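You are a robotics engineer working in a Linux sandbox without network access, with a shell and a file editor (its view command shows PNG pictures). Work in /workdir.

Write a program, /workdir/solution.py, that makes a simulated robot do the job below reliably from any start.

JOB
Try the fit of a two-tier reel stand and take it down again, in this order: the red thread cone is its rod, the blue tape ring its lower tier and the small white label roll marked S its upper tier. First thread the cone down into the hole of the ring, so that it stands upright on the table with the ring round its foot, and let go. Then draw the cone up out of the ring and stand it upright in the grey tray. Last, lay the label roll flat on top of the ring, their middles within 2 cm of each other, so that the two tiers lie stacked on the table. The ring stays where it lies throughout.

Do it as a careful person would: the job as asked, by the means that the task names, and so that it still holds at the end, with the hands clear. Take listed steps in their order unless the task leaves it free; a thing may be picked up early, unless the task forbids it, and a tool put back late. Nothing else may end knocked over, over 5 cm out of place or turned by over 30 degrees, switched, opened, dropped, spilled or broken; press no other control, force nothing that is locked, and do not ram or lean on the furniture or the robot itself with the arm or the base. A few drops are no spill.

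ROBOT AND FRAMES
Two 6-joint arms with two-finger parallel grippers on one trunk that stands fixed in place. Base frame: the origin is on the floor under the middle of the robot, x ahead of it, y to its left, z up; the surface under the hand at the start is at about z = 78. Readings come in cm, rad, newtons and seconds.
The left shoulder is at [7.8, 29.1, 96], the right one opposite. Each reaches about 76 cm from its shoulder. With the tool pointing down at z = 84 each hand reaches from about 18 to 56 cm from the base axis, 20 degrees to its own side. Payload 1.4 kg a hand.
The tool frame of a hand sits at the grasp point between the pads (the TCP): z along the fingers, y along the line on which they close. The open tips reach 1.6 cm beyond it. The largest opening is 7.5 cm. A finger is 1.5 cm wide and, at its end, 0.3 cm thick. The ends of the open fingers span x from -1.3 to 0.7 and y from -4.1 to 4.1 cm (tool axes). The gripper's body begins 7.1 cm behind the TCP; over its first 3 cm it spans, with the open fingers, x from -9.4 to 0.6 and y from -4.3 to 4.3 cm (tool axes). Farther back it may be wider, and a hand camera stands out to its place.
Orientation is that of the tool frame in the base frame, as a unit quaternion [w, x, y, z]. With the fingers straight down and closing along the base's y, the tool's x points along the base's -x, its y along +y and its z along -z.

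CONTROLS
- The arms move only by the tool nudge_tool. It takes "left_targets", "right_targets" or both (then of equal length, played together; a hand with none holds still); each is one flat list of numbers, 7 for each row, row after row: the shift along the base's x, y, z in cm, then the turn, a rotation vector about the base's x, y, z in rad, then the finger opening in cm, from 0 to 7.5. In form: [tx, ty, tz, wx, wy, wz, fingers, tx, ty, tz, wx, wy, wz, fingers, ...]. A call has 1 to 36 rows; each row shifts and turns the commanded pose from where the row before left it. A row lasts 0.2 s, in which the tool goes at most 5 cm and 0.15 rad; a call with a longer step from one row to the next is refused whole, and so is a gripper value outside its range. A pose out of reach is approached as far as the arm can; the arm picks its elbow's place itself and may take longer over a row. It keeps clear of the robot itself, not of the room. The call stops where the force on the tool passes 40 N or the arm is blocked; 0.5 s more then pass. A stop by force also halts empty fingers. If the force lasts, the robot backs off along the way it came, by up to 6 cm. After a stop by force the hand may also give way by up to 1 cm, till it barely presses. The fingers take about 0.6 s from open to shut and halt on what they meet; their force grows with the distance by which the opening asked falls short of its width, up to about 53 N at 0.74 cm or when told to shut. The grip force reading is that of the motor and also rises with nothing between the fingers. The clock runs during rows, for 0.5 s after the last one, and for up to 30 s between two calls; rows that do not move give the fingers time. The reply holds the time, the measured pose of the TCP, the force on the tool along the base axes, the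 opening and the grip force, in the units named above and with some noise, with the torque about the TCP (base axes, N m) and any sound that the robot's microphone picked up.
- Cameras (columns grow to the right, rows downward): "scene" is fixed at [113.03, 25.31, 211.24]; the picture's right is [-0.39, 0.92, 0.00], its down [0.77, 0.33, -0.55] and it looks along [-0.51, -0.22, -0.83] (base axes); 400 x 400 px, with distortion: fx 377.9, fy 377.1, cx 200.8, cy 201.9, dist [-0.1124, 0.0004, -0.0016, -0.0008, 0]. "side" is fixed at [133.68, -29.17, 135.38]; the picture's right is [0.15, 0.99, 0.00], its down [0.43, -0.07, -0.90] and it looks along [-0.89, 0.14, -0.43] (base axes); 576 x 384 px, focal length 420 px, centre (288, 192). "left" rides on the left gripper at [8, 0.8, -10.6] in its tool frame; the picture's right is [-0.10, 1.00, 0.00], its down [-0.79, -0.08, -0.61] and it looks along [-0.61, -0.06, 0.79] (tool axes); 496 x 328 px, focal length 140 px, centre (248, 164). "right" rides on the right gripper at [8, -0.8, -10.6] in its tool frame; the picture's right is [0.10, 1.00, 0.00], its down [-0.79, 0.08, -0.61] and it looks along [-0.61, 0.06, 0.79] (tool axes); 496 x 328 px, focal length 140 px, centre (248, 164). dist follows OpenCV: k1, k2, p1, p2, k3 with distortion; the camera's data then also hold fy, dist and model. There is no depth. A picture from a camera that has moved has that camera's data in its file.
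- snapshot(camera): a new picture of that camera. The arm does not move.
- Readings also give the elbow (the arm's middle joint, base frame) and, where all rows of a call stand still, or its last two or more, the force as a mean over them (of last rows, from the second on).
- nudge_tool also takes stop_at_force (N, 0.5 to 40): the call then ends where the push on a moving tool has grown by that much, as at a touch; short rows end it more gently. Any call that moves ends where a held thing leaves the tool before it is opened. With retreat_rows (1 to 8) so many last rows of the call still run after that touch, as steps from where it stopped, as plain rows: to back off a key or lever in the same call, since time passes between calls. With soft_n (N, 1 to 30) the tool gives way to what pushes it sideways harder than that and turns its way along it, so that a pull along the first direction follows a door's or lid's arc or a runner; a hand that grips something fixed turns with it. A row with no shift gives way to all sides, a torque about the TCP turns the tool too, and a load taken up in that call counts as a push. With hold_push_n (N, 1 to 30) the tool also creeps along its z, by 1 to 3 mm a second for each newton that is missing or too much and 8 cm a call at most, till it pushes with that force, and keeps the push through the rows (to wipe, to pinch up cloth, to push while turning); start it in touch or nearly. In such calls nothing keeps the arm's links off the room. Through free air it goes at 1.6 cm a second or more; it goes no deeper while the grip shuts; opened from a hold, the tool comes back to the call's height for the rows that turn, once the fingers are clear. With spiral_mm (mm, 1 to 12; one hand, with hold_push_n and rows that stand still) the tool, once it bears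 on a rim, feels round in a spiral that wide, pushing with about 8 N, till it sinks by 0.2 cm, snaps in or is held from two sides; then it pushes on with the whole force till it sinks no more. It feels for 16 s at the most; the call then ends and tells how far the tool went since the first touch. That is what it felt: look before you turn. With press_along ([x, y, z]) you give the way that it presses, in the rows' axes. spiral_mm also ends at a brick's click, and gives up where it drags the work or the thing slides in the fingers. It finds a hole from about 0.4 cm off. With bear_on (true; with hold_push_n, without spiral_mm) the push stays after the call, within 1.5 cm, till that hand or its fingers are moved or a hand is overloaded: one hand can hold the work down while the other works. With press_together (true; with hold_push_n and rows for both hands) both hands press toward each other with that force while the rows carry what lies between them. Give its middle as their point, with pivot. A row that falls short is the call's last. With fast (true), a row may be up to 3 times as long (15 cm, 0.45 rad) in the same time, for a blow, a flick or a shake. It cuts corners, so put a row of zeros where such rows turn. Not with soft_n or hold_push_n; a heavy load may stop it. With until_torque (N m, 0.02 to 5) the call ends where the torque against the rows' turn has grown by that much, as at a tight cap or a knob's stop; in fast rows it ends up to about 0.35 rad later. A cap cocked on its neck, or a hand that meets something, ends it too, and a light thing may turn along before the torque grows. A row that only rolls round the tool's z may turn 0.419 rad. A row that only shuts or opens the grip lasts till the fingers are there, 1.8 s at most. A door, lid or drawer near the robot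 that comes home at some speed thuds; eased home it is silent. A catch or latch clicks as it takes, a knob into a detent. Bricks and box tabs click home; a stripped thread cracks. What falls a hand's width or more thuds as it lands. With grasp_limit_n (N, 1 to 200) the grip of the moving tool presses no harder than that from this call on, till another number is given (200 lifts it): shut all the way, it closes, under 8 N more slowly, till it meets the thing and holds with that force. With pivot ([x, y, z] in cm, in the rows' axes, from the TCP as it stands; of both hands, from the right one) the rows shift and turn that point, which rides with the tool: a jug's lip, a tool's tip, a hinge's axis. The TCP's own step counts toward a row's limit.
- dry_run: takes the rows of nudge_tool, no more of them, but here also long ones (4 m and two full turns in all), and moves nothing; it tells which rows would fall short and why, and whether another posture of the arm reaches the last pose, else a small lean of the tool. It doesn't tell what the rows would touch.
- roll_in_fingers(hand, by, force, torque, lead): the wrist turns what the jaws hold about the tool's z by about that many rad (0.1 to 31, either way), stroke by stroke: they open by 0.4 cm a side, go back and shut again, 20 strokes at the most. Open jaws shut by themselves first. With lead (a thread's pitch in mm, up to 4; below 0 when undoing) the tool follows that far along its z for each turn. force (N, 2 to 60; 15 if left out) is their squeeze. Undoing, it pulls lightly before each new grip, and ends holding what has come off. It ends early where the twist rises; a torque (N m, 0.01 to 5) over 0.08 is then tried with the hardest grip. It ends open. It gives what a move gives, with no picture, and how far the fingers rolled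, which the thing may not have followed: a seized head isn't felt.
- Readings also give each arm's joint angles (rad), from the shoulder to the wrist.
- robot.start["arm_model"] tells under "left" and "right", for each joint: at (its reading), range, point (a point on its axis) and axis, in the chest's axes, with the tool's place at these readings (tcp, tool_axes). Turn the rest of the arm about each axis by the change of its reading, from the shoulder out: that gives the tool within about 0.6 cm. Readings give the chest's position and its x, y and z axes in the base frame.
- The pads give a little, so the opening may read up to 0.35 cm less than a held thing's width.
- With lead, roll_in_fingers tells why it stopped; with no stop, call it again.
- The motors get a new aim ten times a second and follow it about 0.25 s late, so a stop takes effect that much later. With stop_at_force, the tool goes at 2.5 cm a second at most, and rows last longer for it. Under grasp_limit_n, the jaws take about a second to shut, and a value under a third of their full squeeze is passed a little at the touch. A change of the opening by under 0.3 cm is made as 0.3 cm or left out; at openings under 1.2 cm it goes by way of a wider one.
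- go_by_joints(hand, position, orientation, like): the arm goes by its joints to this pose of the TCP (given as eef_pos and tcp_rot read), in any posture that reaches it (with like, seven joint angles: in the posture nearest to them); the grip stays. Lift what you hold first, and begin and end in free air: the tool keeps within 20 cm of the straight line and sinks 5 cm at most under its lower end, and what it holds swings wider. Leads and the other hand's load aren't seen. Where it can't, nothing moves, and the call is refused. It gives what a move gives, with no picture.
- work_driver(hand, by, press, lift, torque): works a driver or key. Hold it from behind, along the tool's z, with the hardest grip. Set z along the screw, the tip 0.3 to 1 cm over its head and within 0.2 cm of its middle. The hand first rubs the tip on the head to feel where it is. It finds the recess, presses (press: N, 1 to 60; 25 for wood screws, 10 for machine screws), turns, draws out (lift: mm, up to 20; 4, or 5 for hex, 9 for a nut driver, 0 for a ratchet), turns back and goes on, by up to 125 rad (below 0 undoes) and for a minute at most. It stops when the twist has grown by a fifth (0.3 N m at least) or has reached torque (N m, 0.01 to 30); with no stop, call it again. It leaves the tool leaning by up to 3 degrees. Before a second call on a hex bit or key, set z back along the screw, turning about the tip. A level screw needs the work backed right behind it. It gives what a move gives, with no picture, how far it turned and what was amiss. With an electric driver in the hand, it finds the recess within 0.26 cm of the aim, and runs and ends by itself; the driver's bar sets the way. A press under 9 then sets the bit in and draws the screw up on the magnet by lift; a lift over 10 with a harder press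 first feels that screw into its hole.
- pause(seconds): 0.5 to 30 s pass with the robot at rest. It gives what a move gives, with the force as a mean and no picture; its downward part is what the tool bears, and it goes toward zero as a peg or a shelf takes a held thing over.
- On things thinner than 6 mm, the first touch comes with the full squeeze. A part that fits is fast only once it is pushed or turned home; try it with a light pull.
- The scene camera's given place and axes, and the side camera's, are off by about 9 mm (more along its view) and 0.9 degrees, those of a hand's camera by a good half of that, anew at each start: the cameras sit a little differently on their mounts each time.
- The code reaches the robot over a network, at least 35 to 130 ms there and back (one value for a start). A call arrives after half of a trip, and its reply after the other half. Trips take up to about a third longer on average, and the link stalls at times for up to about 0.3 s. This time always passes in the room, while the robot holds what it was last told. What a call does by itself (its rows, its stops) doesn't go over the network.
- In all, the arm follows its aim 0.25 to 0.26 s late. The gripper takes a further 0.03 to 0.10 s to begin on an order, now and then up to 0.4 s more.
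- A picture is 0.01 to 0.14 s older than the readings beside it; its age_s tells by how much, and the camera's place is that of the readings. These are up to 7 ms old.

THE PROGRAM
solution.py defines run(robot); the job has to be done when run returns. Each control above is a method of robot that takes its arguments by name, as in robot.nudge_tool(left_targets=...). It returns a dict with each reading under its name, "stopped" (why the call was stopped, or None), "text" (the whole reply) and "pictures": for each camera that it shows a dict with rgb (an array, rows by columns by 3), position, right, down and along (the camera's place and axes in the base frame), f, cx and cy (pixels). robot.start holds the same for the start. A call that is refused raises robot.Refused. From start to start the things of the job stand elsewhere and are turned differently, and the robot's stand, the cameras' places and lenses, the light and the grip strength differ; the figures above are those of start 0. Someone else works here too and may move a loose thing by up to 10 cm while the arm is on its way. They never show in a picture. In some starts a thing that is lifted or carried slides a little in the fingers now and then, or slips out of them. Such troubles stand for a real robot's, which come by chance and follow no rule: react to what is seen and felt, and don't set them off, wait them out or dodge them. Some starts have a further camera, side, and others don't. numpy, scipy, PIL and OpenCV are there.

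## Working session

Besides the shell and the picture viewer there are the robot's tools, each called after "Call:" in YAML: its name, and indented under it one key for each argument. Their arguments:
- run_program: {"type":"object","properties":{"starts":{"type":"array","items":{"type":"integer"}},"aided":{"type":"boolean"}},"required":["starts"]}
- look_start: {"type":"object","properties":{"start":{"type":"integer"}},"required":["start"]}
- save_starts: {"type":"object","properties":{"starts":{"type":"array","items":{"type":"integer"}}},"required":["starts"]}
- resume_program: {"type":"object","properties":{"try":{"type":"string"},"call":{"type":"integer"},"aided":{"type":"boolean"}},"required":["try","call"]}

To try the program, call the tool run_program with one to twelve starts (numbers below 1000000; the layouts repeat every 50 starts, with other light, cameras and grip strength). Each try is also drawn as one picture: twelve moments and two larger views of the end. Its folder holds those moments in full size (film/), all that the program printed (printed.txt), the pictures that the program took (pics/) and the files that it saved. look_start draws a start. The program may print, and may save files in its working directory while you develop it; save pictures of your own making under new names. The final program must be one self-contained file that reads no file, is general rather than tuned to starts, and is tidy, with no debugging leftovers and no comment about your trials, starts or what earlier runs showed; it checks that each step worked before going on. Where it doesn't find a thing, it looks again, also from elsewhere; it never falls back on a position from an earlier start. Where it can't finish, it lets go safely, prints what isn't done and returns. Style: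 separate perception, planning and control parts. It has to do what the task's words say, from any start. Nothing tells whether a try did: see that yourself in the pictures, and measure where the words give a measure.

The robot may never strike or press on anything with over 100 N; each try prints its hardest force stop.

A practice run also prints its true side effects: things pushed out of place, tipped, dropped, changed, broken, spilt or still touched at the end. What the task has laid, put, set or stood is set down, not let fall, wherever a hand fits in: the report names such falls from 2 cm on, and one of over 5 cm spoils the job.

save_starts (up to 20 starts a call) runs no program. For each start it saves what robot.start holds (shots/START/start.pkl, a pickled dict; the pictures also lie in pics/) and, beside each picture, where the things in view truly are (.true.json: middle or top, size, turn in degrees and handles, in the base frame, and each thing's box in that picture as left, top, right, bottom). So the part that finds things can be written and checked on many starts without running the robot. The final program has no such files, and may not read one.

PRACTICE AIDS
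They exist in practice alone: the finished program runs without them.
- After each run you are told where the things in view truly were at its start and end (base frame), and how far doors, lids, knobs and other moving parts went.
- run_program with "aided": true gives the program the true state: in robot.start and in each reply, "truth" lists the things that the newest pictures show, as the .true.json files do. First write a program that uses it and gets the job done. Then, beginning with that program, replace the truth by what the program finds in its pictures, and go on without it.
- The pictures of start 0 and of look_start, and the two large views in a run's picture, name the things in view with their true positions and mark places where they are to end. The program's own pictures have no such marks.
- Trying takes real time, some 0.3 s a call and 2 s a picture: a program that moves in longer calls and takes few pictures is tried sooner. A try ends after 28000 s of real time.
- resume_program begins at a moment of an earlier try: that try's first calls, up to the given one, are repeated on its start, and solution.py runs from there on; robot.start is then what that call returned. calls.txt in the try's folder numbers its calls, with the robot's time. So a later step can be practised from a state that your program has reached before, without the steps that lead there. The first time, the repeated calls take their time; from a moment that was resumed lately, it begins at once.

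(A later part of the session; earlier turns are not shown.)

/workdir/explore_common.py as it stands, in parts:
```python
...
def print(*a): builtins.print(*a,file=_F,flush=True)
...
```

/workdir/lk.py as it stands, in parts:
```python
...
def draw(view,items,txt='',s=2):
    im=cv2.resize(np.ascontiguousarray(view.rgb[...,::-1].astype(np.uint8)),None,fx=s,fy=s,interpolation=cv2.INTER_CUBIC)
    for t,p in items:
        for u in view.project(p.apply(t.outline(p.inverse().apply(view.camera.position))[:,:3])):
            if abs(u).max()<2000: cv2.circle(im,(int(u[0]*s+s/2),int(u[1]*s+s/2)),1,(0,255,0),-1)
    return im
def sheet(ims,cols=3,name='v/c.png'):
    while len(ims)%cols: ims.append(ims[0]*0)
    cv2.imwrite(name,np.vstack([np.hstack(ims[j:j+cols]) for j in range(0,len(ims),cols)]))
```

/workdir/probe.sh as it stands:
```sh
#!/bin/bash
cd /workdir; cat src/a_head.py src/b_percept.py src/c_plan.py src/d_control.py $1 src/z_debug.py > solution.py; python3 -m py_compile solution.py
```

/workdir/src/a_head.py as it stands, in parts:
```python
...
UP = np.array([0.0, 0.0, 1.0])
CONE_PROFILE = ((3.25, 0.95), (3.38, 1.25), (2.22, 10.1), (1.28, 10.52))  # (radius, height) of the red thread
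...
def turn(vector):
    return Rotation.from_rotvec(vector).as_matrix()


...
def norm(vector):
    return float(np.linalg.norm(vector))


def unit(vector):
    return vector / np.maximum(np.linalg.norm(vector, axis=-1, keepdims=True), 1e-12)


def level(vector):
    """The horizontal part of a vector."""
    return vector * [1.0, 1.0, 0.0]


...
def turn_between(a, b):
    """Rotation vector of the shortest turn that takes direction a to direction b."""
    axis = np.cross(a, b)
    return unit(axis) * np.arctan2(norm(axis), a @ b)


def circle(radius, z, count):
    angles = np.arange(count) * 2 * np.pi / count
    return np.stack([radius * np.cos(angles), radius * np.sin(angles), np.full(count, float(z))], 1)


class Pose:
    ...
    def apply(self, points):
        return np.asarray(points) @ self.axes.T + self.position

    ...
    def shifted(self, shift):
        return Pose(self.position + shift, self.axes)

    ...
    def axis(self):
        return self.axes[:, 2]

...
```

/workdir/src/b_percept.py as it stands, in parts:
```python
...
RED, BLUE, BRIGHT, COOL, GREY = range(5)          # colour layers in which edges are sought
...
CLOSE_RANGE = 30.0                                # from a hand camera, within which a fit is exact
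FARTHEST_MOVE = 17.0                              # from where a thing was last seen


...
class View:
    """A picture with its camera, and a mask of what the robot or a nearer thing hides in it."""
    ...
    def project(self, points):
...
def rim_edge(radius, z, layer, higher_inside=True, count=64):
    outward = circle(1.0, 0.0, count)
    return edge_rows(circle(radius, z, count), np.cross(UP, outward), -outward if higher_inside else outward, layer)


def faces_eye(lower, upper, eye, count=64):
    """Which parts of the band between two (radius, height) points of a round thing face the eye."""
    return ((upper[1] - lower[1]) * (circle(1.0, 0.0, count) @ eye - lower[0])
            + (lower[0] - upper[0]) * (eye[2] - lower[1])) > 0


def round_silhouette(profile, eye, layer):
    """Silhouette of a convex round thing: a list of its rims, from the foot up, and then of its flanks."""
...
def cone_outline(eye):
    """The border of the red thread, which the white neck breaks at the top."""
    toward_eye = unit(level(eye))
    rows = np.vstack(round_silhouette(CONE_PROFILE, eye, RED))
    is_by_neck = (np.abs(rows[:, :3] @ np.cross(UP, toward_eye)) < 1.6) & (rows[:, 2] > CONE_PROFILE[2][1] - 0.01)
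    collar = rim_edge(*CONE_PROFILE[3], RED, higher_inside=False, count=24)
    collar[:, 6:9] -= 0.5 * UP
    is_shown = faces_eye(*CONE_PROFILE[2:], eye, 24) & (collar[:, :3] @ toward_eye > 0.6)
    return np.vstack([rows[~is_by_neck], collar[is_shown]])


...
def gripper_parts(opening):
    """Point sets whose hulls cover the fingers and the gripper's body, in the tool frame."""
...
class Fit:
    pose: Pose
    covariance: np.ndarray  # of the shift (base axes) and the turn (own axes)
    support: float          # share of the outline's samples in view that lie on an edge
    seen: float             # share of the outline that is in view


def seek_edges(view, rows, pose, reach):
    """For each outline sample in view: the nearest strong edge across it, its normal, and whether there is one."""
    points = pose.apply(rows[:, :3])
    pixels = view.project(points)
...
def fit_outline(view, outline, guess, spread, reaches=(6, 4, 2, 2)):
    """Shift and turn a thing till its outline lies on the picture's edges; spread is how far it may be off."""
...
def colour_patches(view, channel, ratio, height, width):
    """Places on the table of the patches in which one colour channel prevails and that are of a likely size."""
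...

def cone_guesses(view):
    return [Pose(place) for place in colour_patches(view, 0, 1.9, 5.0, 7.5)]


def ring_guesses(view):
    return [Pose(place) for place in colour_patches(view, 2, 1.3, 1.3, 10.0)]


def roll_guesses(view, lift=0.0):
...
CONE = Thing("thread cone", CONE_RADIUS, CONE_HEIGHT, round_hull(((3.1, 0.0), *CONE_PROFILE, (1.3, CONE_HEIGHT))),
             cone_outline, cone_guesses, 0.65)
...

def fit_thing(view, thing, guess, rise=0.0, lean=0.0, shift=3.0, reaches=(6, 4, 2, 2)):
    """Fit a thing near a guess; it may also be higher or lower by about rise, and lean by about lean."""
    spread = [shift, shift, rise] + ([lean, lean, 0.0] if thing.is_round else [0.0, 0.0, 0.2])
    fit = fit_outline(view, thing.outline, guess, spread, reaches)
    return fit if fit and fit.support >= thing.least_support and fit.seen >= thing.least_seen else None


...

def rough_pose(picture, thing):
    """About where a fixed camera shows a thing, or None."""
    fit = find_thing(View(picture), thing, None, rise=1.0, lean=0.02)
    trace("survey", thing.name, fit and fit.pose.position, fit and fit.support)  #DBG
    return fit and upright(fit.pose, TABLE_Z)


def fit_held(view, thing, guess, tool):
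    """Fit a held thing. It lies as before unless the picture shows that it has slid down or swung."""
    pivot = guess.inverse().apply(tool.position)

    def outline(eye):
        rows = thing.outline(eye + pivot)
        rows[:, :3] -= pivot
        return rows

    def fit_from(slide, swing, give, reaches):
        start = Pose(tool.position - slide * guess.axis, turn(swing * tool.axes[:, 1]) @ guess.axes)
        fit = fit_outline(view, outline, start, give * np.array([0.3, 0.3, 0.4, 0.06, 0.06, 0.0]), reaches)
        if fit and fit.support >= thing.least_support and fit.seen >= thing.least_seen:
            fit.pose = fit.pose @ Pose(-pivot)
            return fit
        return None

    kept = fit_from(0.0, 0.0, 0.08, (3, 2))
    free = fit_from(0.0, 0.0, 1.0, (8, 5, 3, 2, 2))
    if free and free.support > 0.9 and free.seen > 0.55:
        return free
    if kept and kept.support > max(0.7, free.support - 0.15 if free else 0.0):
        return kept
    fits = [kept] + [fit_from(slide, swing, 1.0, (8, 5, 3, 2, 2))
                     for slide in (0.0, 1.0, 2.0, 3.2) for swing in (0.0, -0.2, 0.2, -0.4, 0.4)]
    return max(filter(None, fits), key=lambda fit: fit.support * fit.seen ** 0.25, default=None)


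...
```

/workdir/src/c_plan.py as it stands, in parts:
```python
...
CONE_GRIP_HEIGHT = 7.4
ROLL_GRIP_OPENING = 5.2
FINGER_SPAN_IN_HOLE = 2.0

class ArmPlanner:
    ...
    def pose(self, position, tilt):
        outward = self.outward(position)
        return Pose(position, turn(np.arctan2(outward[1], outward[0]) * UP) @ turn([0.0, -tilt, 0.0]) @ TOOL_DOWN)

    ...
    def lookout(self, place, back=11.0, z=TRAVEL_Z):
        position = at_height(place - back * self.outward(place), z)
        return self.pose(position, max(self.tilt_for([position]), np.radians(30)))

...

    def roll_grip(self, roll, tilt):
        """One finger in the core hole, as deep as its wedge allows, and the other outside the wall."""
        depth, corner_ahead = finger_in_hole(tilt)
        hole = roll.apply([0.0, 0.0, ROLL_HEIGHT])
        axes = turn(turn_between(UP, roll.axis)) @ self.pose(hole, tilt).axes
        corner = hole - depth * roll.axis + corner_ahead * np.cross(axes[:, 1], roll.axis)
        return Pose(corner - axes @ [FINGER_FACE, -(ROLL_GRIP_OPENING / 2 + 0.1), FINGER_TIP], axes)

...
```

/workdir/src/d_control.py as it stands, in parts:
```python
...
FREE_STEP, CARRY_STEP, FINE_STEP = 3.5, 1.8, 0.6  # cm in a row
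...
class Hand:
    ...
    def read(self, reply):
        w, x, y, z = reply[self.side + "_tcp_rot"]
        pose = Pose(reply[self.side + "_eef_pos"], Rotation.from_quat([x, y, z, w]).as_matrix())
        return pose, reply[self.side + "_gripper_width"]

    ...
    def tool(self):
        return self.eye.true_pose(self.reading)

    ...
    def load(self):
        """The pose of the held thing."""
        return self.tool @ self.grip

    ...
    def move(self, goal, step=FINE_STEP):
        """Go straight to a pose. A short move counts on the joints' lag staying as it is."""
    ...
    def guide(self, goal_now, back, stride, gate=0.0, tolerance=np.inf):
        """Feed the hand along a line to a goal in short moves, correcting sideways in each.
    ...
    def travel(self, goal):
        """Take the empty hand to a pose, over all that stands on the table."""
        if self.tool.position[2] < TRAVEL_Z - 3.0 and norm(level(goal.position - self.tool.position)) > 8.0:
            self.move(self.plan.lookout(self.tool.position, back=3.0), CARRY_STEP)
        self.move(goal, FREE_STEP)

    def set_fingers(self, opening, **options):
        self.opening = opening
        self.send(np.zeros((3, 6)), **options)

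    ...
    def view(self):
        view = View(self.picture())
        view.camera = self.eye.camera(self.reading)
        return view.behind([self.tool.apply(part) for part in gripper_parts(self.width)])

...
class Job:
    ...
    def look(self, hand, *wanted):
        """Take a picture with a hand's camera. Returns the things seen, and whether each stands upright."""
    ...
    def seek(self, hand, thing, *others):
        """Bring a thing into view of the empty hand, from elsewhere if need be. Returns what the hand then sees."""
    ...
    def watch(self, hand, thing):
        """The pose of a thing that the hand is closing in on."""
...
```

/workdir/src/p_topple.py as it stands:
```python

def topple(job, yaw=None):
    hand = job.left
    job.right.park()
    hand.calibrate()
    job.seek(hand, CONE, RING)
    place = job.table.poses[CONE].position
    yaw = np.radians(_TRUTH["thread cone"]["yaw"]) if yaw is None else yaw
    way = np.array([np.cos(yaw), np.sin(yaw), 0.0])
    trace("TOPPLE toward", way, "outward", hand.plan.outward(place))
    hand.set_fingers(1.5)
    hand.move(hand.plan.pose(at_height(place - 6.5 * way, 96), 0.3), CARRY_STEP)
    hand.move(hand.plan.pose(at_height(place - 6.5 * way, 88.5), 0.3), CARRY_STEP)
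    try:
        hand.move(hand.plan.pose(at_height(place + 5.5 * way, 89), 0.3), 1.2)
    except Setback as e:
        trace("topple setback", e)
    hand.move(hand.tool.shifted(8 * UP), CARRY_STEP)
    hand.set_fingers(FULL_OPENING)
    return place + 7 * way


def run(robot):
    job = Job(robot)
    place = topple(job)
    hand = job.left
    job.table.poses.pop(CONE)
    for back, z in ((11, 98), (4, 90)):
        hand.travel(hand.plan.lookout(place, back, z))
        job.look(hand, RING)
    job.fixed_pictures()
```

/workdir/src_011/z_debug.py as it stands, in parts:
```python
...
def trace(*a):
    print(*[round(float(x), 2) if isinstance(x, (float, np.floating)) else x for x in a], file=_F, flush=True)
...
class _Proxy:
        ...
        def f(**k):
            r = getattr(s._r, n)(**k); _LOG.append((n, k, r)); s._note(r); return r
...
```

Call:
run_program:
  starts: [0,1,3,7,8,10]
  aided: true

```text
start 0: the program ran to its end; ended at 26 s after 17 calls; force stops 0; side effects: red cone tipped; picture: runs/013_start0/film.png
truly, at the start (base frame, cm): thread cone middle [36.8, 19.2, 83.9], turned 40.0 degrees; olive table leaf top [41.5, -8.0, 78.0], turned -90.0 degrees; label tray top [51.5, 35.5, 78.4], turned 87.0 degrees; label roll middle [48.6, -39.3, 80.9], turned -61.0 degrees; masking tape middle [40.5, 2.6, 79.2], turned -90.0 degrees; sorting tray middle [51.5, 35.5, 80.0], turned 87.0 degrees; shirt back panel middle [69.0, -14.1, 78.3], its own corners [[59.4, 14.8, 78.3], [60.0, -42.5, 78.2], [63.8, -40.6, 78.4], [71.1, 2.0, 78.5]], 57% lying open
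truly, at the end (base frame, cm): thread cone middle [45.6, 21.7, 80.8], turned 119.0 degrees; olive table leaf top [41.5, -8.0, 78.0], turned -90.0 degrees; label tray top [51.7, 35.8, 78.4], turned 87.0 degrees; label roll middle [48.6, -39.3, 80.9], turned -61.0 degrees; masking tape middle [40.5, 2.6, 79.2], turned -90.0 degrees; sorting tray middle [51.7, 35.8, 80.0], turned 87.0 degrees; looped cloth scrap middle [71.0, 28.7, 78.5]; bundle ticket middle [71.6, 31.9, 78.0], its own corners [[68.0, 33.5, 78.0], [69.1, 29.0, 78.0], [75.1, 30.4, 78.0], [74.1, 34.9, 78.0]], 100% lying open

start 1: the program ran to its end; ended at 27 s after 17 calls; force stops 0; side effects: red cone tipped; picture: runs/013_start1/film.png
truly, at the start (base frame, cm): thread cone middle [42.7, 18.3, 83.9], turned 44.0 degrees; olive table leaf top [51.5, -3.0, 78.0], turned -90.0 degrees; label tray top [60.9, 36.9, 78.4], turned 18.0 degrees; label roll middle [52.2, -19.4, 80.9], turned -22.0 degrees; masking tape middle [57.9, -1.6, 79.2], turned -90.0 degrees
truly, at the end (base frame, cm): thread cone middle [50.5, 23.3, 80.8], turned 151.0 degrees; olive table leaf top [51.5, -3.0, 78.0], turned -90.0 degrees; label tray top [60.9, 36.9, 78.4], turned 18.0 degrees; label roll middle [52.2, -19.4, 80.9], turned -22.0 degrees; masking tape middle [57.9, -1.6, 79.2], turned -90.0 degrees; sorting tray middle [60.9, 36.9, 80.0], turned 18.0 degrees; looped cloth scrap middle [81.0, 33.7, 78.5]; bundle ticket middle [81.6, 36.9, 78.0], its own corners [[78.0, 38.5, 78.0], [79.1, 34.0, 78.0], [85.1, 35.4, 78.0], [84.1, 39.9, 78.0]], 100% lying open

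start 3: the program ran to its end; ended at 28 s after 17 calls; force stops 0; side effects: red cone tipped; picture: runs/013_start3/film.png
truly, at the start (base frame, cm): thread cone middle [39.0, 13.6, 83.9], turned 15.0 degrees; olive table leaf top [46.5, -8.0, 78.0], turned -90.0 degrees; label tray top [48.8, 31.8, 78.4], turned 152.0 degrees; label roll middle [50.1, -21.3, 80.9], turned -22.0 degrees; masking tape middle [45.6, -2.6, 79.2], turned -90.0 degrees; sorting tray middle [48.8, 31.8, 80.0], turned 152.0 degrees
truly, at the end (base frame, cm): thread cone middle [47.2, 17.8, 80.8], turned -91.0 degrees; olive table leaf top [46.5, -8.0, 78.0], turned -90.0 degrees; label tray top [48.8, 31.8, 78.4], turned 152.0 degrees; label roll middle [50.1, -21.3, 80.9], turned -22.0 degrees; masking tape middle [45.6, -2.6, 79.2], turned -90.0 degrees; sorting tray middle [48.8, 31.8, 80.0], turned 152.0 degrees; looped cloth scrap middle [76.0, 28.7, 78.5]; bundle ticket middle [76.6, 31.9, 78.0], its own corners [[73.0, 33.5, 78.0], [74.1, 29.0, 78.0], [80.1, 30.4, 78.0], [79.1, 34.9, 78.0]], 100% lying open

start 7: the program ran to its end; ended at 28 s after 18 calls; force stops 0; side effects: red cone tipped; picture: runs/013_start7/film.png
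truly, at the start (base frame, cm): thread cone middle [46.1, -2.1, 83.9], turned 12.0 degrees; olive table leaf top [51.5, -13.0, 78.0], turned -90.0 degrees; label tray top [48.4, 21.0, 78.4], turned -20.0 degrees; label roll middle [45.3, -29.3, 80.9], turned -81.0 degrees; masking tape middle [60.3, -7.3, 79.2], turned -90.0 degrees; sorting tray middle [48.4, 21.0, 80.0], turned -20.0 degrees
truly, at the end (base frame, cm): thread cone middle [55.1, 1.2, 80.8], turned -93.0 degrees; olive table leaf top [51.5, -13.0, 78.0], turned -90.0 degrees; label tray top [48.4, 21.0, 78.4], turned -20.0 degrees; label roll middle [45.3, -29.3, 80.9], turned -81.0 degrees; masking tape middle [60.5, -7.4, 79.2], turned -91.0 degrees; sorting tray middle [48.4, 21.0, 80.0], turned -20.0 degrees; shirt back panel middle [79.0, -19.1, 78.3], its own corners [[69.4, 9.8, 78.3], [70.0, -47.5, 78.2], [73.8, -45.6, 78.4], [81.1, -3.0, 78.5]], 57% lying open; looped cloth scrap middle [81.0, 23.7, 78.5]; bundle ticket middle [81.6, 26.9, 78.0], its own corners [[78.0, 28.5, 78.0], [79.1, 24.0, 78.0], [85.1, 25.4, 78.0], [84.1, 29.9, 78.0]], 100% lying open; shirt back panel middle [87.6, -17.3, 78.0], its own corners [[67.9, 11.2, 78.0], [70.4, -47.3, 78.0], [105.4, -43.6, 78.0], [102.6, 11.3, 78.0]], 100% lying open; shirt back panel middle [87.3, -18.2, 78.2], its own corners [[68.4, 9.3, 78.2], [69.8, -46.2, 78.2], [104.6, -43.8, 78.2], [97.6, 1.3, 78.3]], 100% lying open

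start 8: the program ran to its end; ended at 27 s after 18 calls; force stops 0; side effects: red cone tipped; picture: runs/013_start8/film.png
truly, at the start (base frame, cm): thread cone middle [52.7, 6.1, 83.9], turned -104.0 degrees; olive table leaf top [46.5, -13.0, 78.0], turned -90.0 degrees; label tray top [54.4, 26.7, 78.4], turned -106.0 degrees; label roll middle [37.7, -25.5, 80.9], turned -92.0 degrees; masking tape middle [57.0, -7.6, 79.2], turned -90.0 degrees; sorting tray middle [54.4, 26.7, 80.0], turned -106.0 degrees
truly, at the end (base frame, cm): thread cone middle [48.7, -2.7, 80.8], turned -4.0 degrees; olive table leaf top [46.5, -13.0, 78.0], turned -90.0 degrees; label tray top [54.4, 26.7, 78.4], turned -106.0 degrees; label roll middle [37.7, -25.5, 80.9], turned -92.0 degrees; masking tape middle [57.0, -7.7, 79.2], turned -89.0 degrees; sorting tray middle [54.4, 26.7, 80.0], turned -106.0 degrees; shirt back panel middle [74.0, -19.1, 78.3], its own corners [[64.4, 9.8, 78.3], [65.0, -47.5, 78.2], [68.8, -45.6, 78.4], [76.1, -3.0, 78.5]], 57% lying open; looped cloth scrap middle [76.0, 23.7, 78.5]; bundle ticket middle [76.6, 26.9, 78.0], its own corners [[73.0, 28.5, 78.0], [74.1, 24.0, 78.0], [80.1, 25.4, 78.0], [79.1, 29.9, 78.0]], 100% lying open; shirt back panel middle [82.6, -17.3, 78.0], its own corners [[62.9, 11.2, 78.0], [65.4, -47.3, 78.0], [100.4, -43.6, 78.0], [97.6, 11.3, 78.0]], 100% lying open; shirt back panel middle [82.3, -18.2, 78.2], its own corners [[63.4, 9.3, 78.2], [64.8, -46.2, 78.2], [99.6, -43.8, 78.2], [92.6, 1.3, 78.3]], 100% lying open; shirt back panel middle [82.9, -18.9, 78.1], its own corners [[64.2, 10.6, 78.1], [65.1, -49.2, 78.0], [100.4, -46.1, 78.0], [98.1, 9.2, 78.1]], 100% lying open

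start 10: the program ran to its end; ended at 27 s after 17 calls; force stops 0; side effects: red cone tipped; picture: runs/013_start10/film.png
truly, at the start (base frame, cm): thread cone middle [41.9, -0.9, 83.9], turned 107.0 degrees; olive table leaf top [51.5, -8.0, 78.0], turned -90.0 degrees; label tray top [55.0, 31.9, 78.4], turned 28.0 degrees; label roll middle [58.2, -24.6, 80.9], turned 101.0 degrees; masking tape middle [53.1, 2.9, 79.2], turned -90.0 degrees; sorting tray middle [55.0, 31.9, 80.0], turned 28.0 degrees
truly, at the end (base frame, cm): thread cone middle [40.5, 8.2, 80.8], turned -132.0 degrees; olive table leaf top [51.5, -8.0, 78.0], turned -90.0 degrees; label tray top [55.0, 31.9, 78.4], turned 28.0 degrees; label roll middle [58.2, -24.6, 80.9], turned 101.0 degrees; masking tape middle [53.1, 2.9, 79.2], turned -90.0 degrees; sorting tray middle [55.0, 31.9, 80.0], turned 28.0 degrees
```

```bash
cd /workdir && cat > t9.py <<'E'
from lk import *
ims=[]
for s in (0,1,3,7,8,10):
    st,log=pickle.load(open(f'runs/013_start{s}/log.pkl','rb'))
    pics=[r['pictures'][k['camera']] for n,k,r in log if n=='snapshot'][-4:]
    print(s,[t for t in log[-1][2]['truth'] if t['name']=='thread cone'])
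    c=[t for t in log[-1][2]['truth'] if t['name']=='thread cone'][0]['centre']
    row=[]
    for p in pics:
        v=View(p); u=v.project(np.array(c)).astype(int); h=60 if p['f']<200 else 30
        im=cv2.getRectSubPix(np.ascontiguousarray(p['rgb'][...,::-1]),(2*h,2*h),(float(u[0]),float(u[1])))
        ims.append(cv2.resize(im,(200,200),interpolation=cv2.INTER_CUBIC))
sheet(ims,8)
E
python3 t9.py
```

```text
0 [{'name': 'thread cone', 'centre': [45.6, 21.7, 80.8], 'size': [6.8, 6.8, 11.8], 'yaw': 119.0, 'tilt': 97, 'foot_top_z': [75.7, 85.9]}]
1 [{'name': 'thread cone', 'centre': [50.5, 23.3, 80.8], 'size': [6.8, 6.8, 11.8], 'yaw': 151.0, 'tilt': 97, 'foot_top_z': [76.0, 85.6]}]
3 [{'name': 'thread cone', 'centre': [47.2, 17.8, 80.8], 'size': [6.8, 6.8, 11.8], 'yaw': -91.0, 'tilt': 97, 'foot_top_z': [76.0, 85.6]}]
7 [{'name': 'thread cone', 'centre': [55.1, 1.2, 80.8], 'size': [6.8, 6.8, 11.8], 'yaw': -93.0, 'tilt': 97, 'foot_top_z': [75.4, 86.2]}]
8 [{'name': 'thread cone', 'centre': [48.7, -2.7, 80.8], 'size': [6.8, 6.8, 11.8], 'yaw': -4.0, 'tilt': 97, 'foot_top_z': [75.3, 86.3]}]
10 [{'name': 'thread cone', 'centre': [40.5, 8.2, 80.8], 'size': [6.8, 6.8, 11.8], 'yaw': -132.0, 'tilt': 97, 'foot_top_z': [76.2, 85.4]}]
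```

View /workdir/v/c.png

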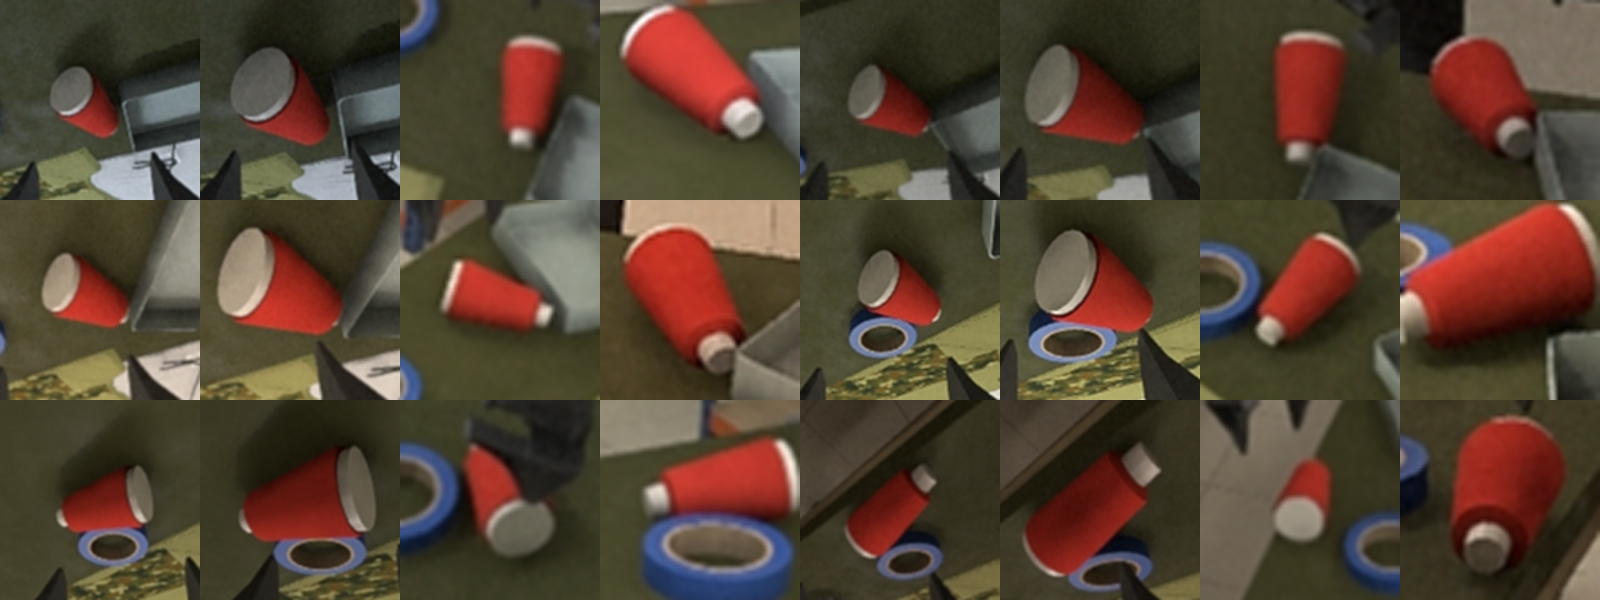

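```bash
cd /workdir && python3 - <<'E'
p='src/b_percept.py'; s=open(p).read()
s=s.replace('''    """The border of the red thread, which the white neck breaks at the top."""
    toward_eye = unit(level(eye))
    rows = np.vstack(round_silhouette(CONE_PROFILE, eye, RED))
''','''    """The border of the red thread, which the white neck breaks at the top and the white foot hides from below."""
    toward_eye = unit(level(eye))
    edges = round_silhouette(CONE_PROFILE, eye, RED)
    if eye[2] < CONE_PROFILE[0][1]:
        foot = rim_edge(*CONE_PROFILE[0], RED)
        foot[:, 6:9] = UP
        edges[:2] = [foot[faces_eye(*CONE_PROFILE[1:3], eye)]]
    rows = np.vstack(edges)
''')
s=s.replace('''def cone_guesses(view):
    return [Pose(place) for place in colour_patches(view, 0, 1.9, 5.0, 7.5)]
''','''def cone_guesses(view):
    """Upright at each red patch, then leaning or lying there in any direction."""
    yield from (Pose(place) for place in colour_patches(view, 0, 1.9, 5.0, 7.5))
    for lean, middle_z, count in ((0.4, 5.8, 6), (1.7, 3.2, 12)):
        for place in colour_patches(view, 0, 1.9, middle_z, 7.5):
            for axes in map(turn, circle(lean, 0.0, count)):
                yield Pose(place + middle_z * UP - 5.3 * axes[:, 2], axes)
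''')
a=s.index('def fit_thing'); b=s.index('def rough_pose')
s=s[:a]+'''def fit_thing(view, thing, guess, rise=0.0, lean=0.0, reaches=(6, 4, 2, 2)):
    """Fit a thing near a guess; it may also be higher or lower by about rise, and lean by about lean."""
    if guess.lean > LEANING:
        rise, lean, reaches = rise + 1.0, lean + 0.2, (8, *reaches)
    spread = [3.0, 3.0, rise] + ([lean, lean, 0.0] if thing.is_round else [0.0, 0.0, 0.2])
    fit = fit_outline(view, thing.outline, guess, spread, reaches)
    return fit if fit and fit.support >= thing.least_support and fit.seen >= thing.least_seen else None


def find_thing(view, thing, guess=None, rise=0.0, lean=0.0):
    """Fit a thing where it is expected, or else where it may have been moved to. None if it is not in view."""
    fits = [guess and fit_thing(view, thing, guess, rise, lean)]
    if fits[0] and fits[0].support > 0.85:
        return fits[0]
    for place in thing.guesses(view):
        if not guess or norm(place.position - guess.position) < FARTHEST_MOVE:
            fits.append(fit_thing(view, thing, place, rise, lean))
            if fits[-1] and fits[-1].merit > 0.9:
                break
    return max(filter(None, fits), key=lambda fit: fit.merit, default=None)


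'''+s[b:]
s=s.replace('''    seen: float             # share of the outline that is in view
''','''    seen: float             # share of the outline that is in view

    @property
    def merit(self):
        return self.support * self.seen ** 0.3
''')
s=s.replace("key=lambda fit: fit.support * fit.seen ** 0.25","key=lambda fit: fit.merit")
s=s.replace("FARTHEST_MOVE = 17.0                              # from where a thing was last seen\n","FARTHEST_MOVE = 22.0                              # from where a thing was last seen\nLEANING = 0.12                                    # rad, beyond which a thing does not stand on its foot\n")
open(p,'w').write(s)
E
cat > t10.py <<'E'
from lk import *
import time
ims=[]
for s in (0,1,3,7,8,10):
    st,log=pickle.load(open(f'runs/013_start{s}/log.pkl','rb'))
    pics=[r['pictures'][k['camera']] for n,k,r in log if n=='snapshot'][-4:]
    c=[t for t in log[-1][2]['truth'] if t['name']=='thread cone'][0]['centre']
    for p in pics:
        v=View(p); t=time.time(); f=find_thing(v,CONE,None,1.5,0.08) if p['f']<200 else find_thing(v,CONE,None,1,.02)
        print(s,p['f'],f and (f.pose.apply([0,0,5.9])-c,'lean %.0f dir %.0f sup %.2f seen %.2f'%(np.degrees(f.pose.lean),np.degrees(np.arctan2(*f.pose.axis[1::-1])),f.support,f.seen)),'%.1fs'%(time.time()-t))
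        u=v.project(np.array(c))*2; h=100 if p['f']<200 else 60
        im=cv2.getRectSubPix(draw(v,[(CONE,f.pose)] if f else []),(2*h,2*h),(float(u[0]),float(u[1])))
        ims.append(cv2.resize(im,(200,200),interpolation=cv2.INTER_CUBIC))
sheet(ims,8)
E
python3 t10.py
```

```text
0 140.5 (array([ 0.  , -1.37,  1.26]), 'lean 97 dir 12 sup 0.87 seen 1.00') 0.3s
0 140.5 (array([-0.05, -0.98,  0.84]), 'lean 97 dir 12 sup 0.85 seen 1.00') 0.3s
0 377.9 (array([-2.14,  2.47, -0.11]), 'lean 95 dir 11 sup 0.90 seen 1.00') 0.2s
0 419.6 (array([-0.26, -0.3 ,  1.92]), 'lean 97 dir 12 sup 1.00 seen 1.00') 0.4s
1 140.5 (array([-0.14, -0.51,  1.5 ]), 'lean 95 dir 32 sup 0.88 seen 1.00') 0.3s
1 140.5 (array([-0.17, -0.37,  0.91]), 'lean 95 dir 32 sup 0.87 seen 1.00') 0.3s
1 336.2 (array([-0.19,  0.32,  0.49]), 'lean 96 dir 33 sup 1.00 seen 1.00') 0.2s
1 527.5 (array([-1.23, -1.03, -0.99]), 'lean 97 dir 33 sup 1.00 seen 1.00') 0.2s
3 140.5 (array([-1.04, -0.63,  0.44]), 'lean 97 dir 26 sup 0.88 seen 1.00') 0.3s
3 140.5 (array([-0.68, -0.51,  0.02]), 'lean 97 dir 26 sup 0.89 seen 1.00') 0.3s
3 341.8 (array([-1.47,  2.39, -1.98]), 'lean 91 dir 19 sup 0.96 seen 1.00') 0.2s
3 419.4 (array([ 0.35, -0.7 , -0.1 ]), 'lean 96 dir 26 sup 1.00 seen 1.00') 0.3s
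7 140.5 (array([-0.92,  1.31,  0.89]), 'lean 98 dir 9 sup 0.84 seen 1.00') 0.3s
7 140.5 (array([-0.4 ,  0.77,  0.16]), 'lean 97 dir 10 sup 0.84 seen 1.00') 0.3s
7 420.9 (array([0.19, 0.11, 1.24]), 'lean 95 dir 8 sup 0.98 seen 1.00') 0.2s
7 504.8 (array([ 0.46, -0.22,  0.92]), 'lean 97 dir 9 sup 1.00 seen 1.00') 0.2s
8 140.5 (array([0.19, 0.  , 0.84]), 'lean 98 dir -103 sup 0.88 seen 1.00') 0.3s
8 140.5 (array([ 0.15, -0.23,  0.46]), 'lean 97 dir -104 sup 0.89 seen 1.00') 0.4s
8 478.8 (array([-0.66, -0.45, -2.28]), 'lean 114 dir -104 sup 0.71 seen 1.00') 0.4s
8 527.5 (array([-1.75,  2.77,  0.03]), 'lean 96 dir -105 sup 0.78 seen 1.00') 1.0s
10 140.5 (array([-0.51, -1.19,  1.24]), 'lean 97 dir 101 sup 0.94 seen 1.00') 0.2s
10 140.5 (array([-0.61, -0.95,  1.04]), 'lean 97 dir 100 sup 0.96 seen 1.00') 0.2s
10 307.2 (array([0.31, 0.92, 0.36]), 'lean 95 dir 99 sup 0.87 seen 1.00') 0.4s
10 488.8 (array([-0.12,  0.92,  0.17]), 'lean 96 dir 99 sup 1.00 seen 1.00') 0.2s
```

View /workdir/v/c.png

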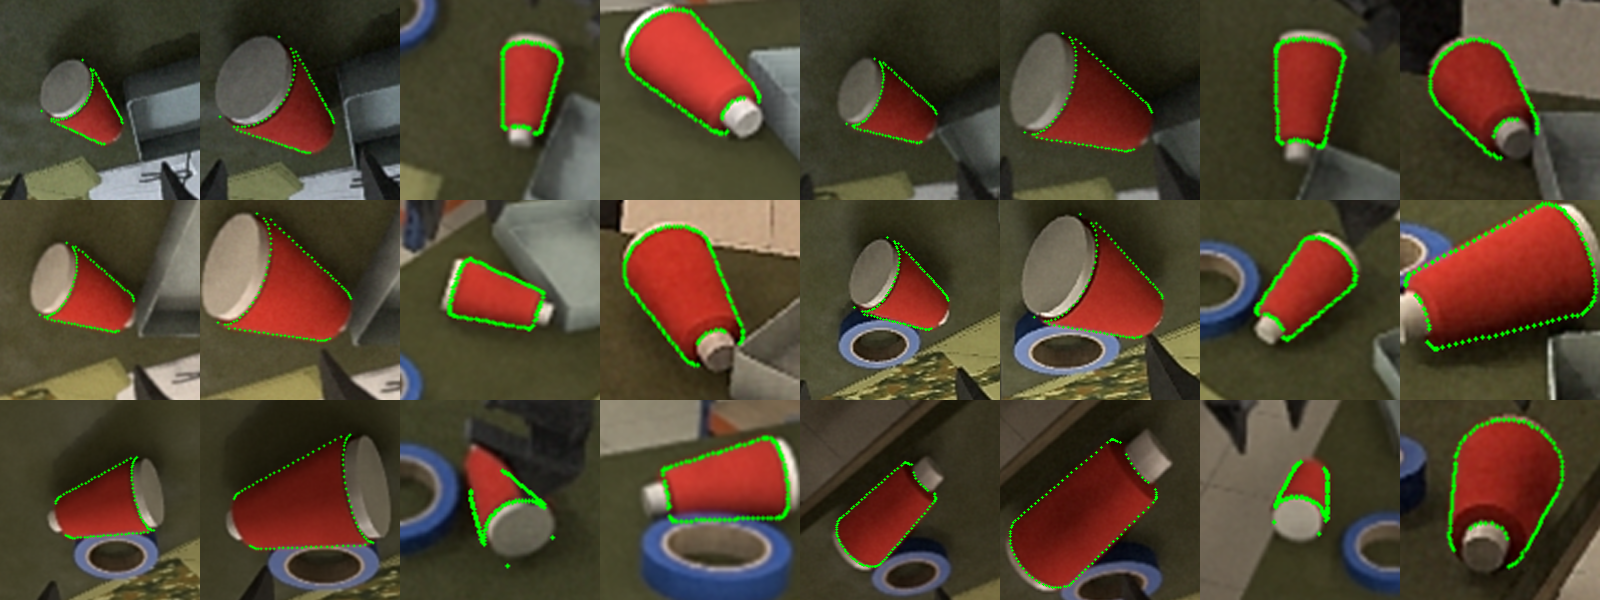

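```bash
cd /workdir && python3 - <<'E'
p='src/b_percept.py'; s=open(p).read()
s=s.replace("edges[:2] = [foot[faces_eye(*CONE_PROFILE[1:3], eye)]]","edges[:2] = [foot[foot[:, :3] @ toward_eye > 1.5]]")
open(p,'w').write(s)
p='src/c_plan.py'; s=open(p).read()
s=s.replace('''    def roll_grip(self''','''    def lying_grip(self, cone, tilt):
        """Across a toppled cone near its top, with both fingertips clear of what it lies on."""
        place = cone.apply([0.0, 0.0, SWING_GRIP_HEIGHT])
        usual = self.pose(place, tilt)
        closing = unit(np.cross(usual.axis, cone.axis))
        closing *= np.copysign(1.0, closing @ usual.axes[:, 1])
        grip = Pose(place, np.column_stack([np.cross(closing, usual.axis), closing, usual.axis]))
        lowest = min(grip.apply(part)[:, 2].min() for part in gripper_parts(SWING_OPENING)[1:])
        return grip.shifted(max(place[2] - 2.1 - lowest, 0.0) / grip.axis[2] * grip.axis)

    def roll_grip(self''')
s=s.replace("ROLL_GRIP_OPENING = 5.2\n","SWING_GRIP_HEIGHT, SWING_OPENING = 8.6, 6.2  # for a toppled cone\nROLL_GRIP_OPENING = 5.2\n")
open(p,'w').write(s)
E
python3 - <<'E'
s=open('/workdir/src/p_topple.py').read()
s=s[:s.index('def run(robot)')]
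open('/workdir/src/p_topple.py','w').write(s)
open('/workdir/src/p_swing.py','w').write(s+'''
def run(robot):
    job = Job(robot)
    topple(job)
    hand = job.left
    job.seek(hand, CONE)
    hand.travel(hand.plan.lookout(job.table.poses[CONE].apply([0, 0, 6.0]), 7, 94))
    job.look(hand, CONE)
    cone = job.table.poses[CONE]
    tilt = next(t for t in np.radians(np.arange(0, 50, 2)) if hand.plan.reaches(hand.plan.lying_grip(cone, t).shifted(7 * UP)))
    trace("== lying tilt", np.degrees(tilt))
    grip = hand.plan.lying_grip(cone, tilt)
    hand.set_fingers(SWING_OPENING)
    hand.move(grip.shifted(-9.0 * grip.axis), CARRY_STEP)
    short = hand.guide(lambda: hand.plan.lying_grip(job.watch(hand, CONE), tilt), -grip.axis, 2.5, 4.5, 0.3)
    trace("short", short)
    force = [3.0, 6.0][int(abs(_TRUTH["label roll"]["yaw"])) % 2]
    trace("== force", force)
    hand.set_fingers(0.0, grasp_limit_n=force)
    job.look(hand, CONE)
    cone = job.table.poses[CONE]
    heel = cone.apply(3.3 * unit(cone.axes.T @ (-UP + cone.axis[2] * cone.axis)) + [0, 0, 0.5])
    start = hand.tool
    swing = turn_between(cone.axis, UP)
    for share in (0.2, 0.4, 0.6, 0.8, 1.0):
        hand.move(Pose(heel + turn(share * swing) @ (start.position - heel) + share * 1.0 * UP, start.axes))
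        job.look(hand, CONE)
    hand.move(hand.tool.shifted(2 * UP))
    job.look(hand, CONE)
    hand.move(hand.plan.pose(hand.tool.position, np.radians(30)))
    job.look(hand, CONE)
    hand.set_fingers(0.0, grasp_limit_n=30.0)
    job.look(hand, CONE)
''')
E
./probe.sh src/p_swing.py
```

```text
(no output)
```

Call:
run_program:
  starts: [0,1,3,8,10]
  aided: true

```text
start 0: the program ran to its end; ended at 64 s after 52 calls; force stops 0; side effects: red cone is still touched; picture: runs/014_start0/film.png
truly, at the start (base frame, cm): thread cone middle [36.8, 19.2, 83.9], turned 40.0 degrees; olive table leaf top [41.5, -8.0, 78.0], turned -90.0 degrees; label tray top [51.5, 35.5, 78.4], turned 87.0 degrees; label roll middle [48.6, -39.3, 80.9], turned -61.0 degrees; masking tape middle [40.5, 2.6, 79.2], turned -90.0 degrees; sorting tray middle [51.5, 35.5, 80.0], turned 87.0 degrees; shirt back panel middle [69.0, -14.1, 78.3], its own corners [[59.4, 14.8, 78.3], [60.0, -42.5, 78.2], [63.8, -40.6, 78.4], [71.1, 2.0, 78.5]], 57% lying open
truly, at the end (base frame, cm): thread cone middle [35.5, 19.5, 86.6], turned 4.0 degrees; olive table leaf top [41.5, -8.0, 78.0], turned -90.0 degrees; label tray top [51.6, 36.2, 78.4], turned 87.0 degrees; label roll middle [48.6, -39.3, 80.9], turned -61.0 degrees; masking tape middle [40.5, 2.6, 79.2], turned -90.0 degrees; sorting tray middle [51.6, 36.2, 80.0], turned 87.0 degrees; looped cloth scrap middle [71.0, 28.7, 78.5]; bundle ticket middle [71.6, 31.9, 78.0], its own corners [[68.0, 33.5, 78.0], [69.1, 29.0, 78.0], [75.1, 30.4, 78.0], [74.1, 34.9, 78.0]], 100% lying open

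start 1: the program ran to its end; ended at 65 s after 52 calls; force stops 0; side effects: red cone is still touched; picture: runs/014_start1/film.png
truly, at the start (base frame, cm): thread cone middle [42.7, 18.3, 83.9], turned 44.0 degrees; olive table leaf top [51.5, -3.0, 78.0], turned -90.0 degrees; label tray top [60.9, 36.9, 78.4], turned 18.0 degrees; label roll middle [52.2, -19.4, 80.9], turned -22.0 degrees; masking tape middle [57.9, -1.6, 79.2], turned -90.0 degrees
truly, at the end (base frame, cm): thread cone middle [41.6, 19.4, 86.2], turned -16.0 degrees; olive table leaf top [51.5, -3.0, 78.0], turned -90.0 degrees; label tray top [61.1, 37.1, 78.4], turned 18.0 degrees; label roll middle [52.2, -19.4, 80.9], turned -22.0 degrees; masking tape middle [57.9, -1.6, 79.2], turned -90.0 degrees; sorting tray middle [61.1, 37.1, 80.0], turned 18.0 degrees; looped cloth scrap middle [81.0, 33.7, 78.5]; bundle ticket middle [81.6, 36.9, 78.0], its own corners [[78.0, 38.5, 78.0], [79.1, 34.0, 78.0], [85.1, 35.4, 78.0], [84.1, 39.9, 78.0]], 100% lying open

start 3: the program ran to its end; ended at 78 s after 56 calls; force stops 0; side effects: red cone is still touched; picture: runs/014_start3/film.png
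truly, at the start (base frame, cm): thread cone middle [39.0, 13.6, 83.9], turned 15.0 degrees; olive table leaf top [46.5, -8.0, 78.0], turned -90.0 degrees; label tray top [48.8, 31.8, 78.4], turned 152.0 degrees; label roll middle [50.1, -21.3, 80.9], turned -22.0 degrees; masking tape middle [45.6, -2.6, 79.2], turned -90.0 degrees; sorting tray middle [48.8, 31.8, 80.0], turned 152.0 degrees
truly, at the end (base frame, cm): thread cone middle [38.1, 7.1, 87.0], turned 8.0 degrees; olive table leaf top [46.5, -8.0, 78.0], turned -90.0 degrees; label tray top [48.8, 31.8, 78.4], turned 152.0 degrees; label roll middle [50.1, -21.3, 80.9], turned -22.0 degrees; masking tape middle [45.6, -2.6, 79.2], turned -90.0 degrees; sorting tray middle [48.8, 31.8, 80.0], turned 152.0 degrees; shirt back panel middle [74.0, -14.1, 78.3], its own corners [[64.4, 14.8, 78.3], [65.0, -42.5, 78.2], [68.8, -40.6, 78.4], [76.1, 2.0, 78.5]], 57% lying open

start 8: the program ran to its end; ended at 52 s after 40 calls; force stops 0; side effects: none; picture: runs/014_start8/film.png
truly, at the start (base frame, cm): thread cone middle [52.7, 6.1, 83.9], turned -104.0 degrees; olive table leaf top [46.5, -13.0, 78.0], turned -90.0 degrees; label tray top [54.4, 26.7, 78.4], turned -106.0 degrees; label roll middle [37.7, -25.5, 80.9], turned -92.0 degrees; masking tape middle [57.0, -7.6, 79.2], turned -90.0 degrees; sorting tray middle [54.4, 26.7, 80.0], turned -106.0 degrees
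truly, at the end (base frame, cm): thread cone middle [53.0, 2.7, 83.9], turned -81.0 degrees; olive table leaf top [46.5, -13.0, 78.0], turned -90.0 degrees; label tray top [54.4, 26.7, 78.4], turned -106.0 degrees; label roll middle [37.7, -25.5, 80.9], turned -92.0 degrees; masking tape middle [57.1, -7.8, 79.2], turned -89.0 degrees; sorting tray middle [54.4, 26.7, 80.0], turned -106.0 degrees; shirt back panel middle [74.0, -19.1, 78.3], its own corners [[64.4, 9.8, 78.3], [65.0, -47.5, 78.2], [68.8, -45.6, 78.4], [76.1, -3.0, 78.5]], 57% lying open; looped cloth scrap middle [76.0, 23.7, 78.5]; shirt back panel middle [82.6, -17.3, 78.0], its own corners [[62.9, 11.2, 78.0], [65.4, -47.3, 78.0], [100.4, -43.6, 78.0], [97.6, 11.3, 78.0]], 100% lying open; shirt back panel middle [82.3, -18.2, 78.2], its own corners [[63.4, 9.3, 78.2], [64.8, -46.2, 78.2], [99.6, -43.8, 78.2], [92.6, 1.3, 78.3]], 100% lying open; bundle ticket middle [76.6, 26.9, 78.0], its own corners [[73.0, 28.5, 78.0], [74.1, 24.0, 78.0], [80.1, 25.4, 78.0], [79.1, 29.9, 78.0]], 100% lying open; shirt back panel middle [82.9, -18.9, 78.1], its own corners [[64.2, 10.6, 78.1], [65.1, -49.2, 78.0], [100.4, -46.1, 78.0], [98.1, 9.2, 78.1]], 100% lying open
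<run_path>.Setback: stopped in row 5 (left hand): the held thing left the tool; the commanded pose is now the measured one

start 10: the program ran to its end; ended at 52 s after 50 calls; force stops 0; side effects: red cone is still touched; picture: runs/014_start10/film.png
truly, at the start (base frame, cm): thread cone middle [41.9, -0.9, 83.9], turned 107.0 degrees; olive table leaf top [51.5, -8.0, 78.0], turned -90.0 degrees; label tray top [55.0, 31.9, 78.4], turned 28.0 degrees; label roll middle [58.2, -24.6, 80.9], turned 101.0 degrees; masking tape middle [53.1, 2.9, 79.2], turned -90.0 degrees; sorting tray middle [55.0, 31.9, 80.0], turned 28.0 degrees
truly, at the end (base frame, cm): thread cone middle [43.7, -9.5, 86.3], turned 131.0 degrees; olive table leaf top [51.5, -8.0, 78.0], turned -90.0 degrees; label tray top [55.0, 31.9, 78.4], turned 28.0 degrees; label roll middle [58.2, -24.6, 80.9], turned 101.0 degrees; masking tape middle [53.1, 2.9, 79.2], turned -90.0 degrees; shirt back panel middle [79.0, -14.1, 78.3], its own corners [[69.4, 14.8, 78.3], [70.0, -42.5, 78.2], [73.8, -40.6, 78.4], [81.1, 2.0, 78.5]], 57% lying open; sorting tray middle [55.0, 31.9, 80.0], turned 28.0 degrees
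```

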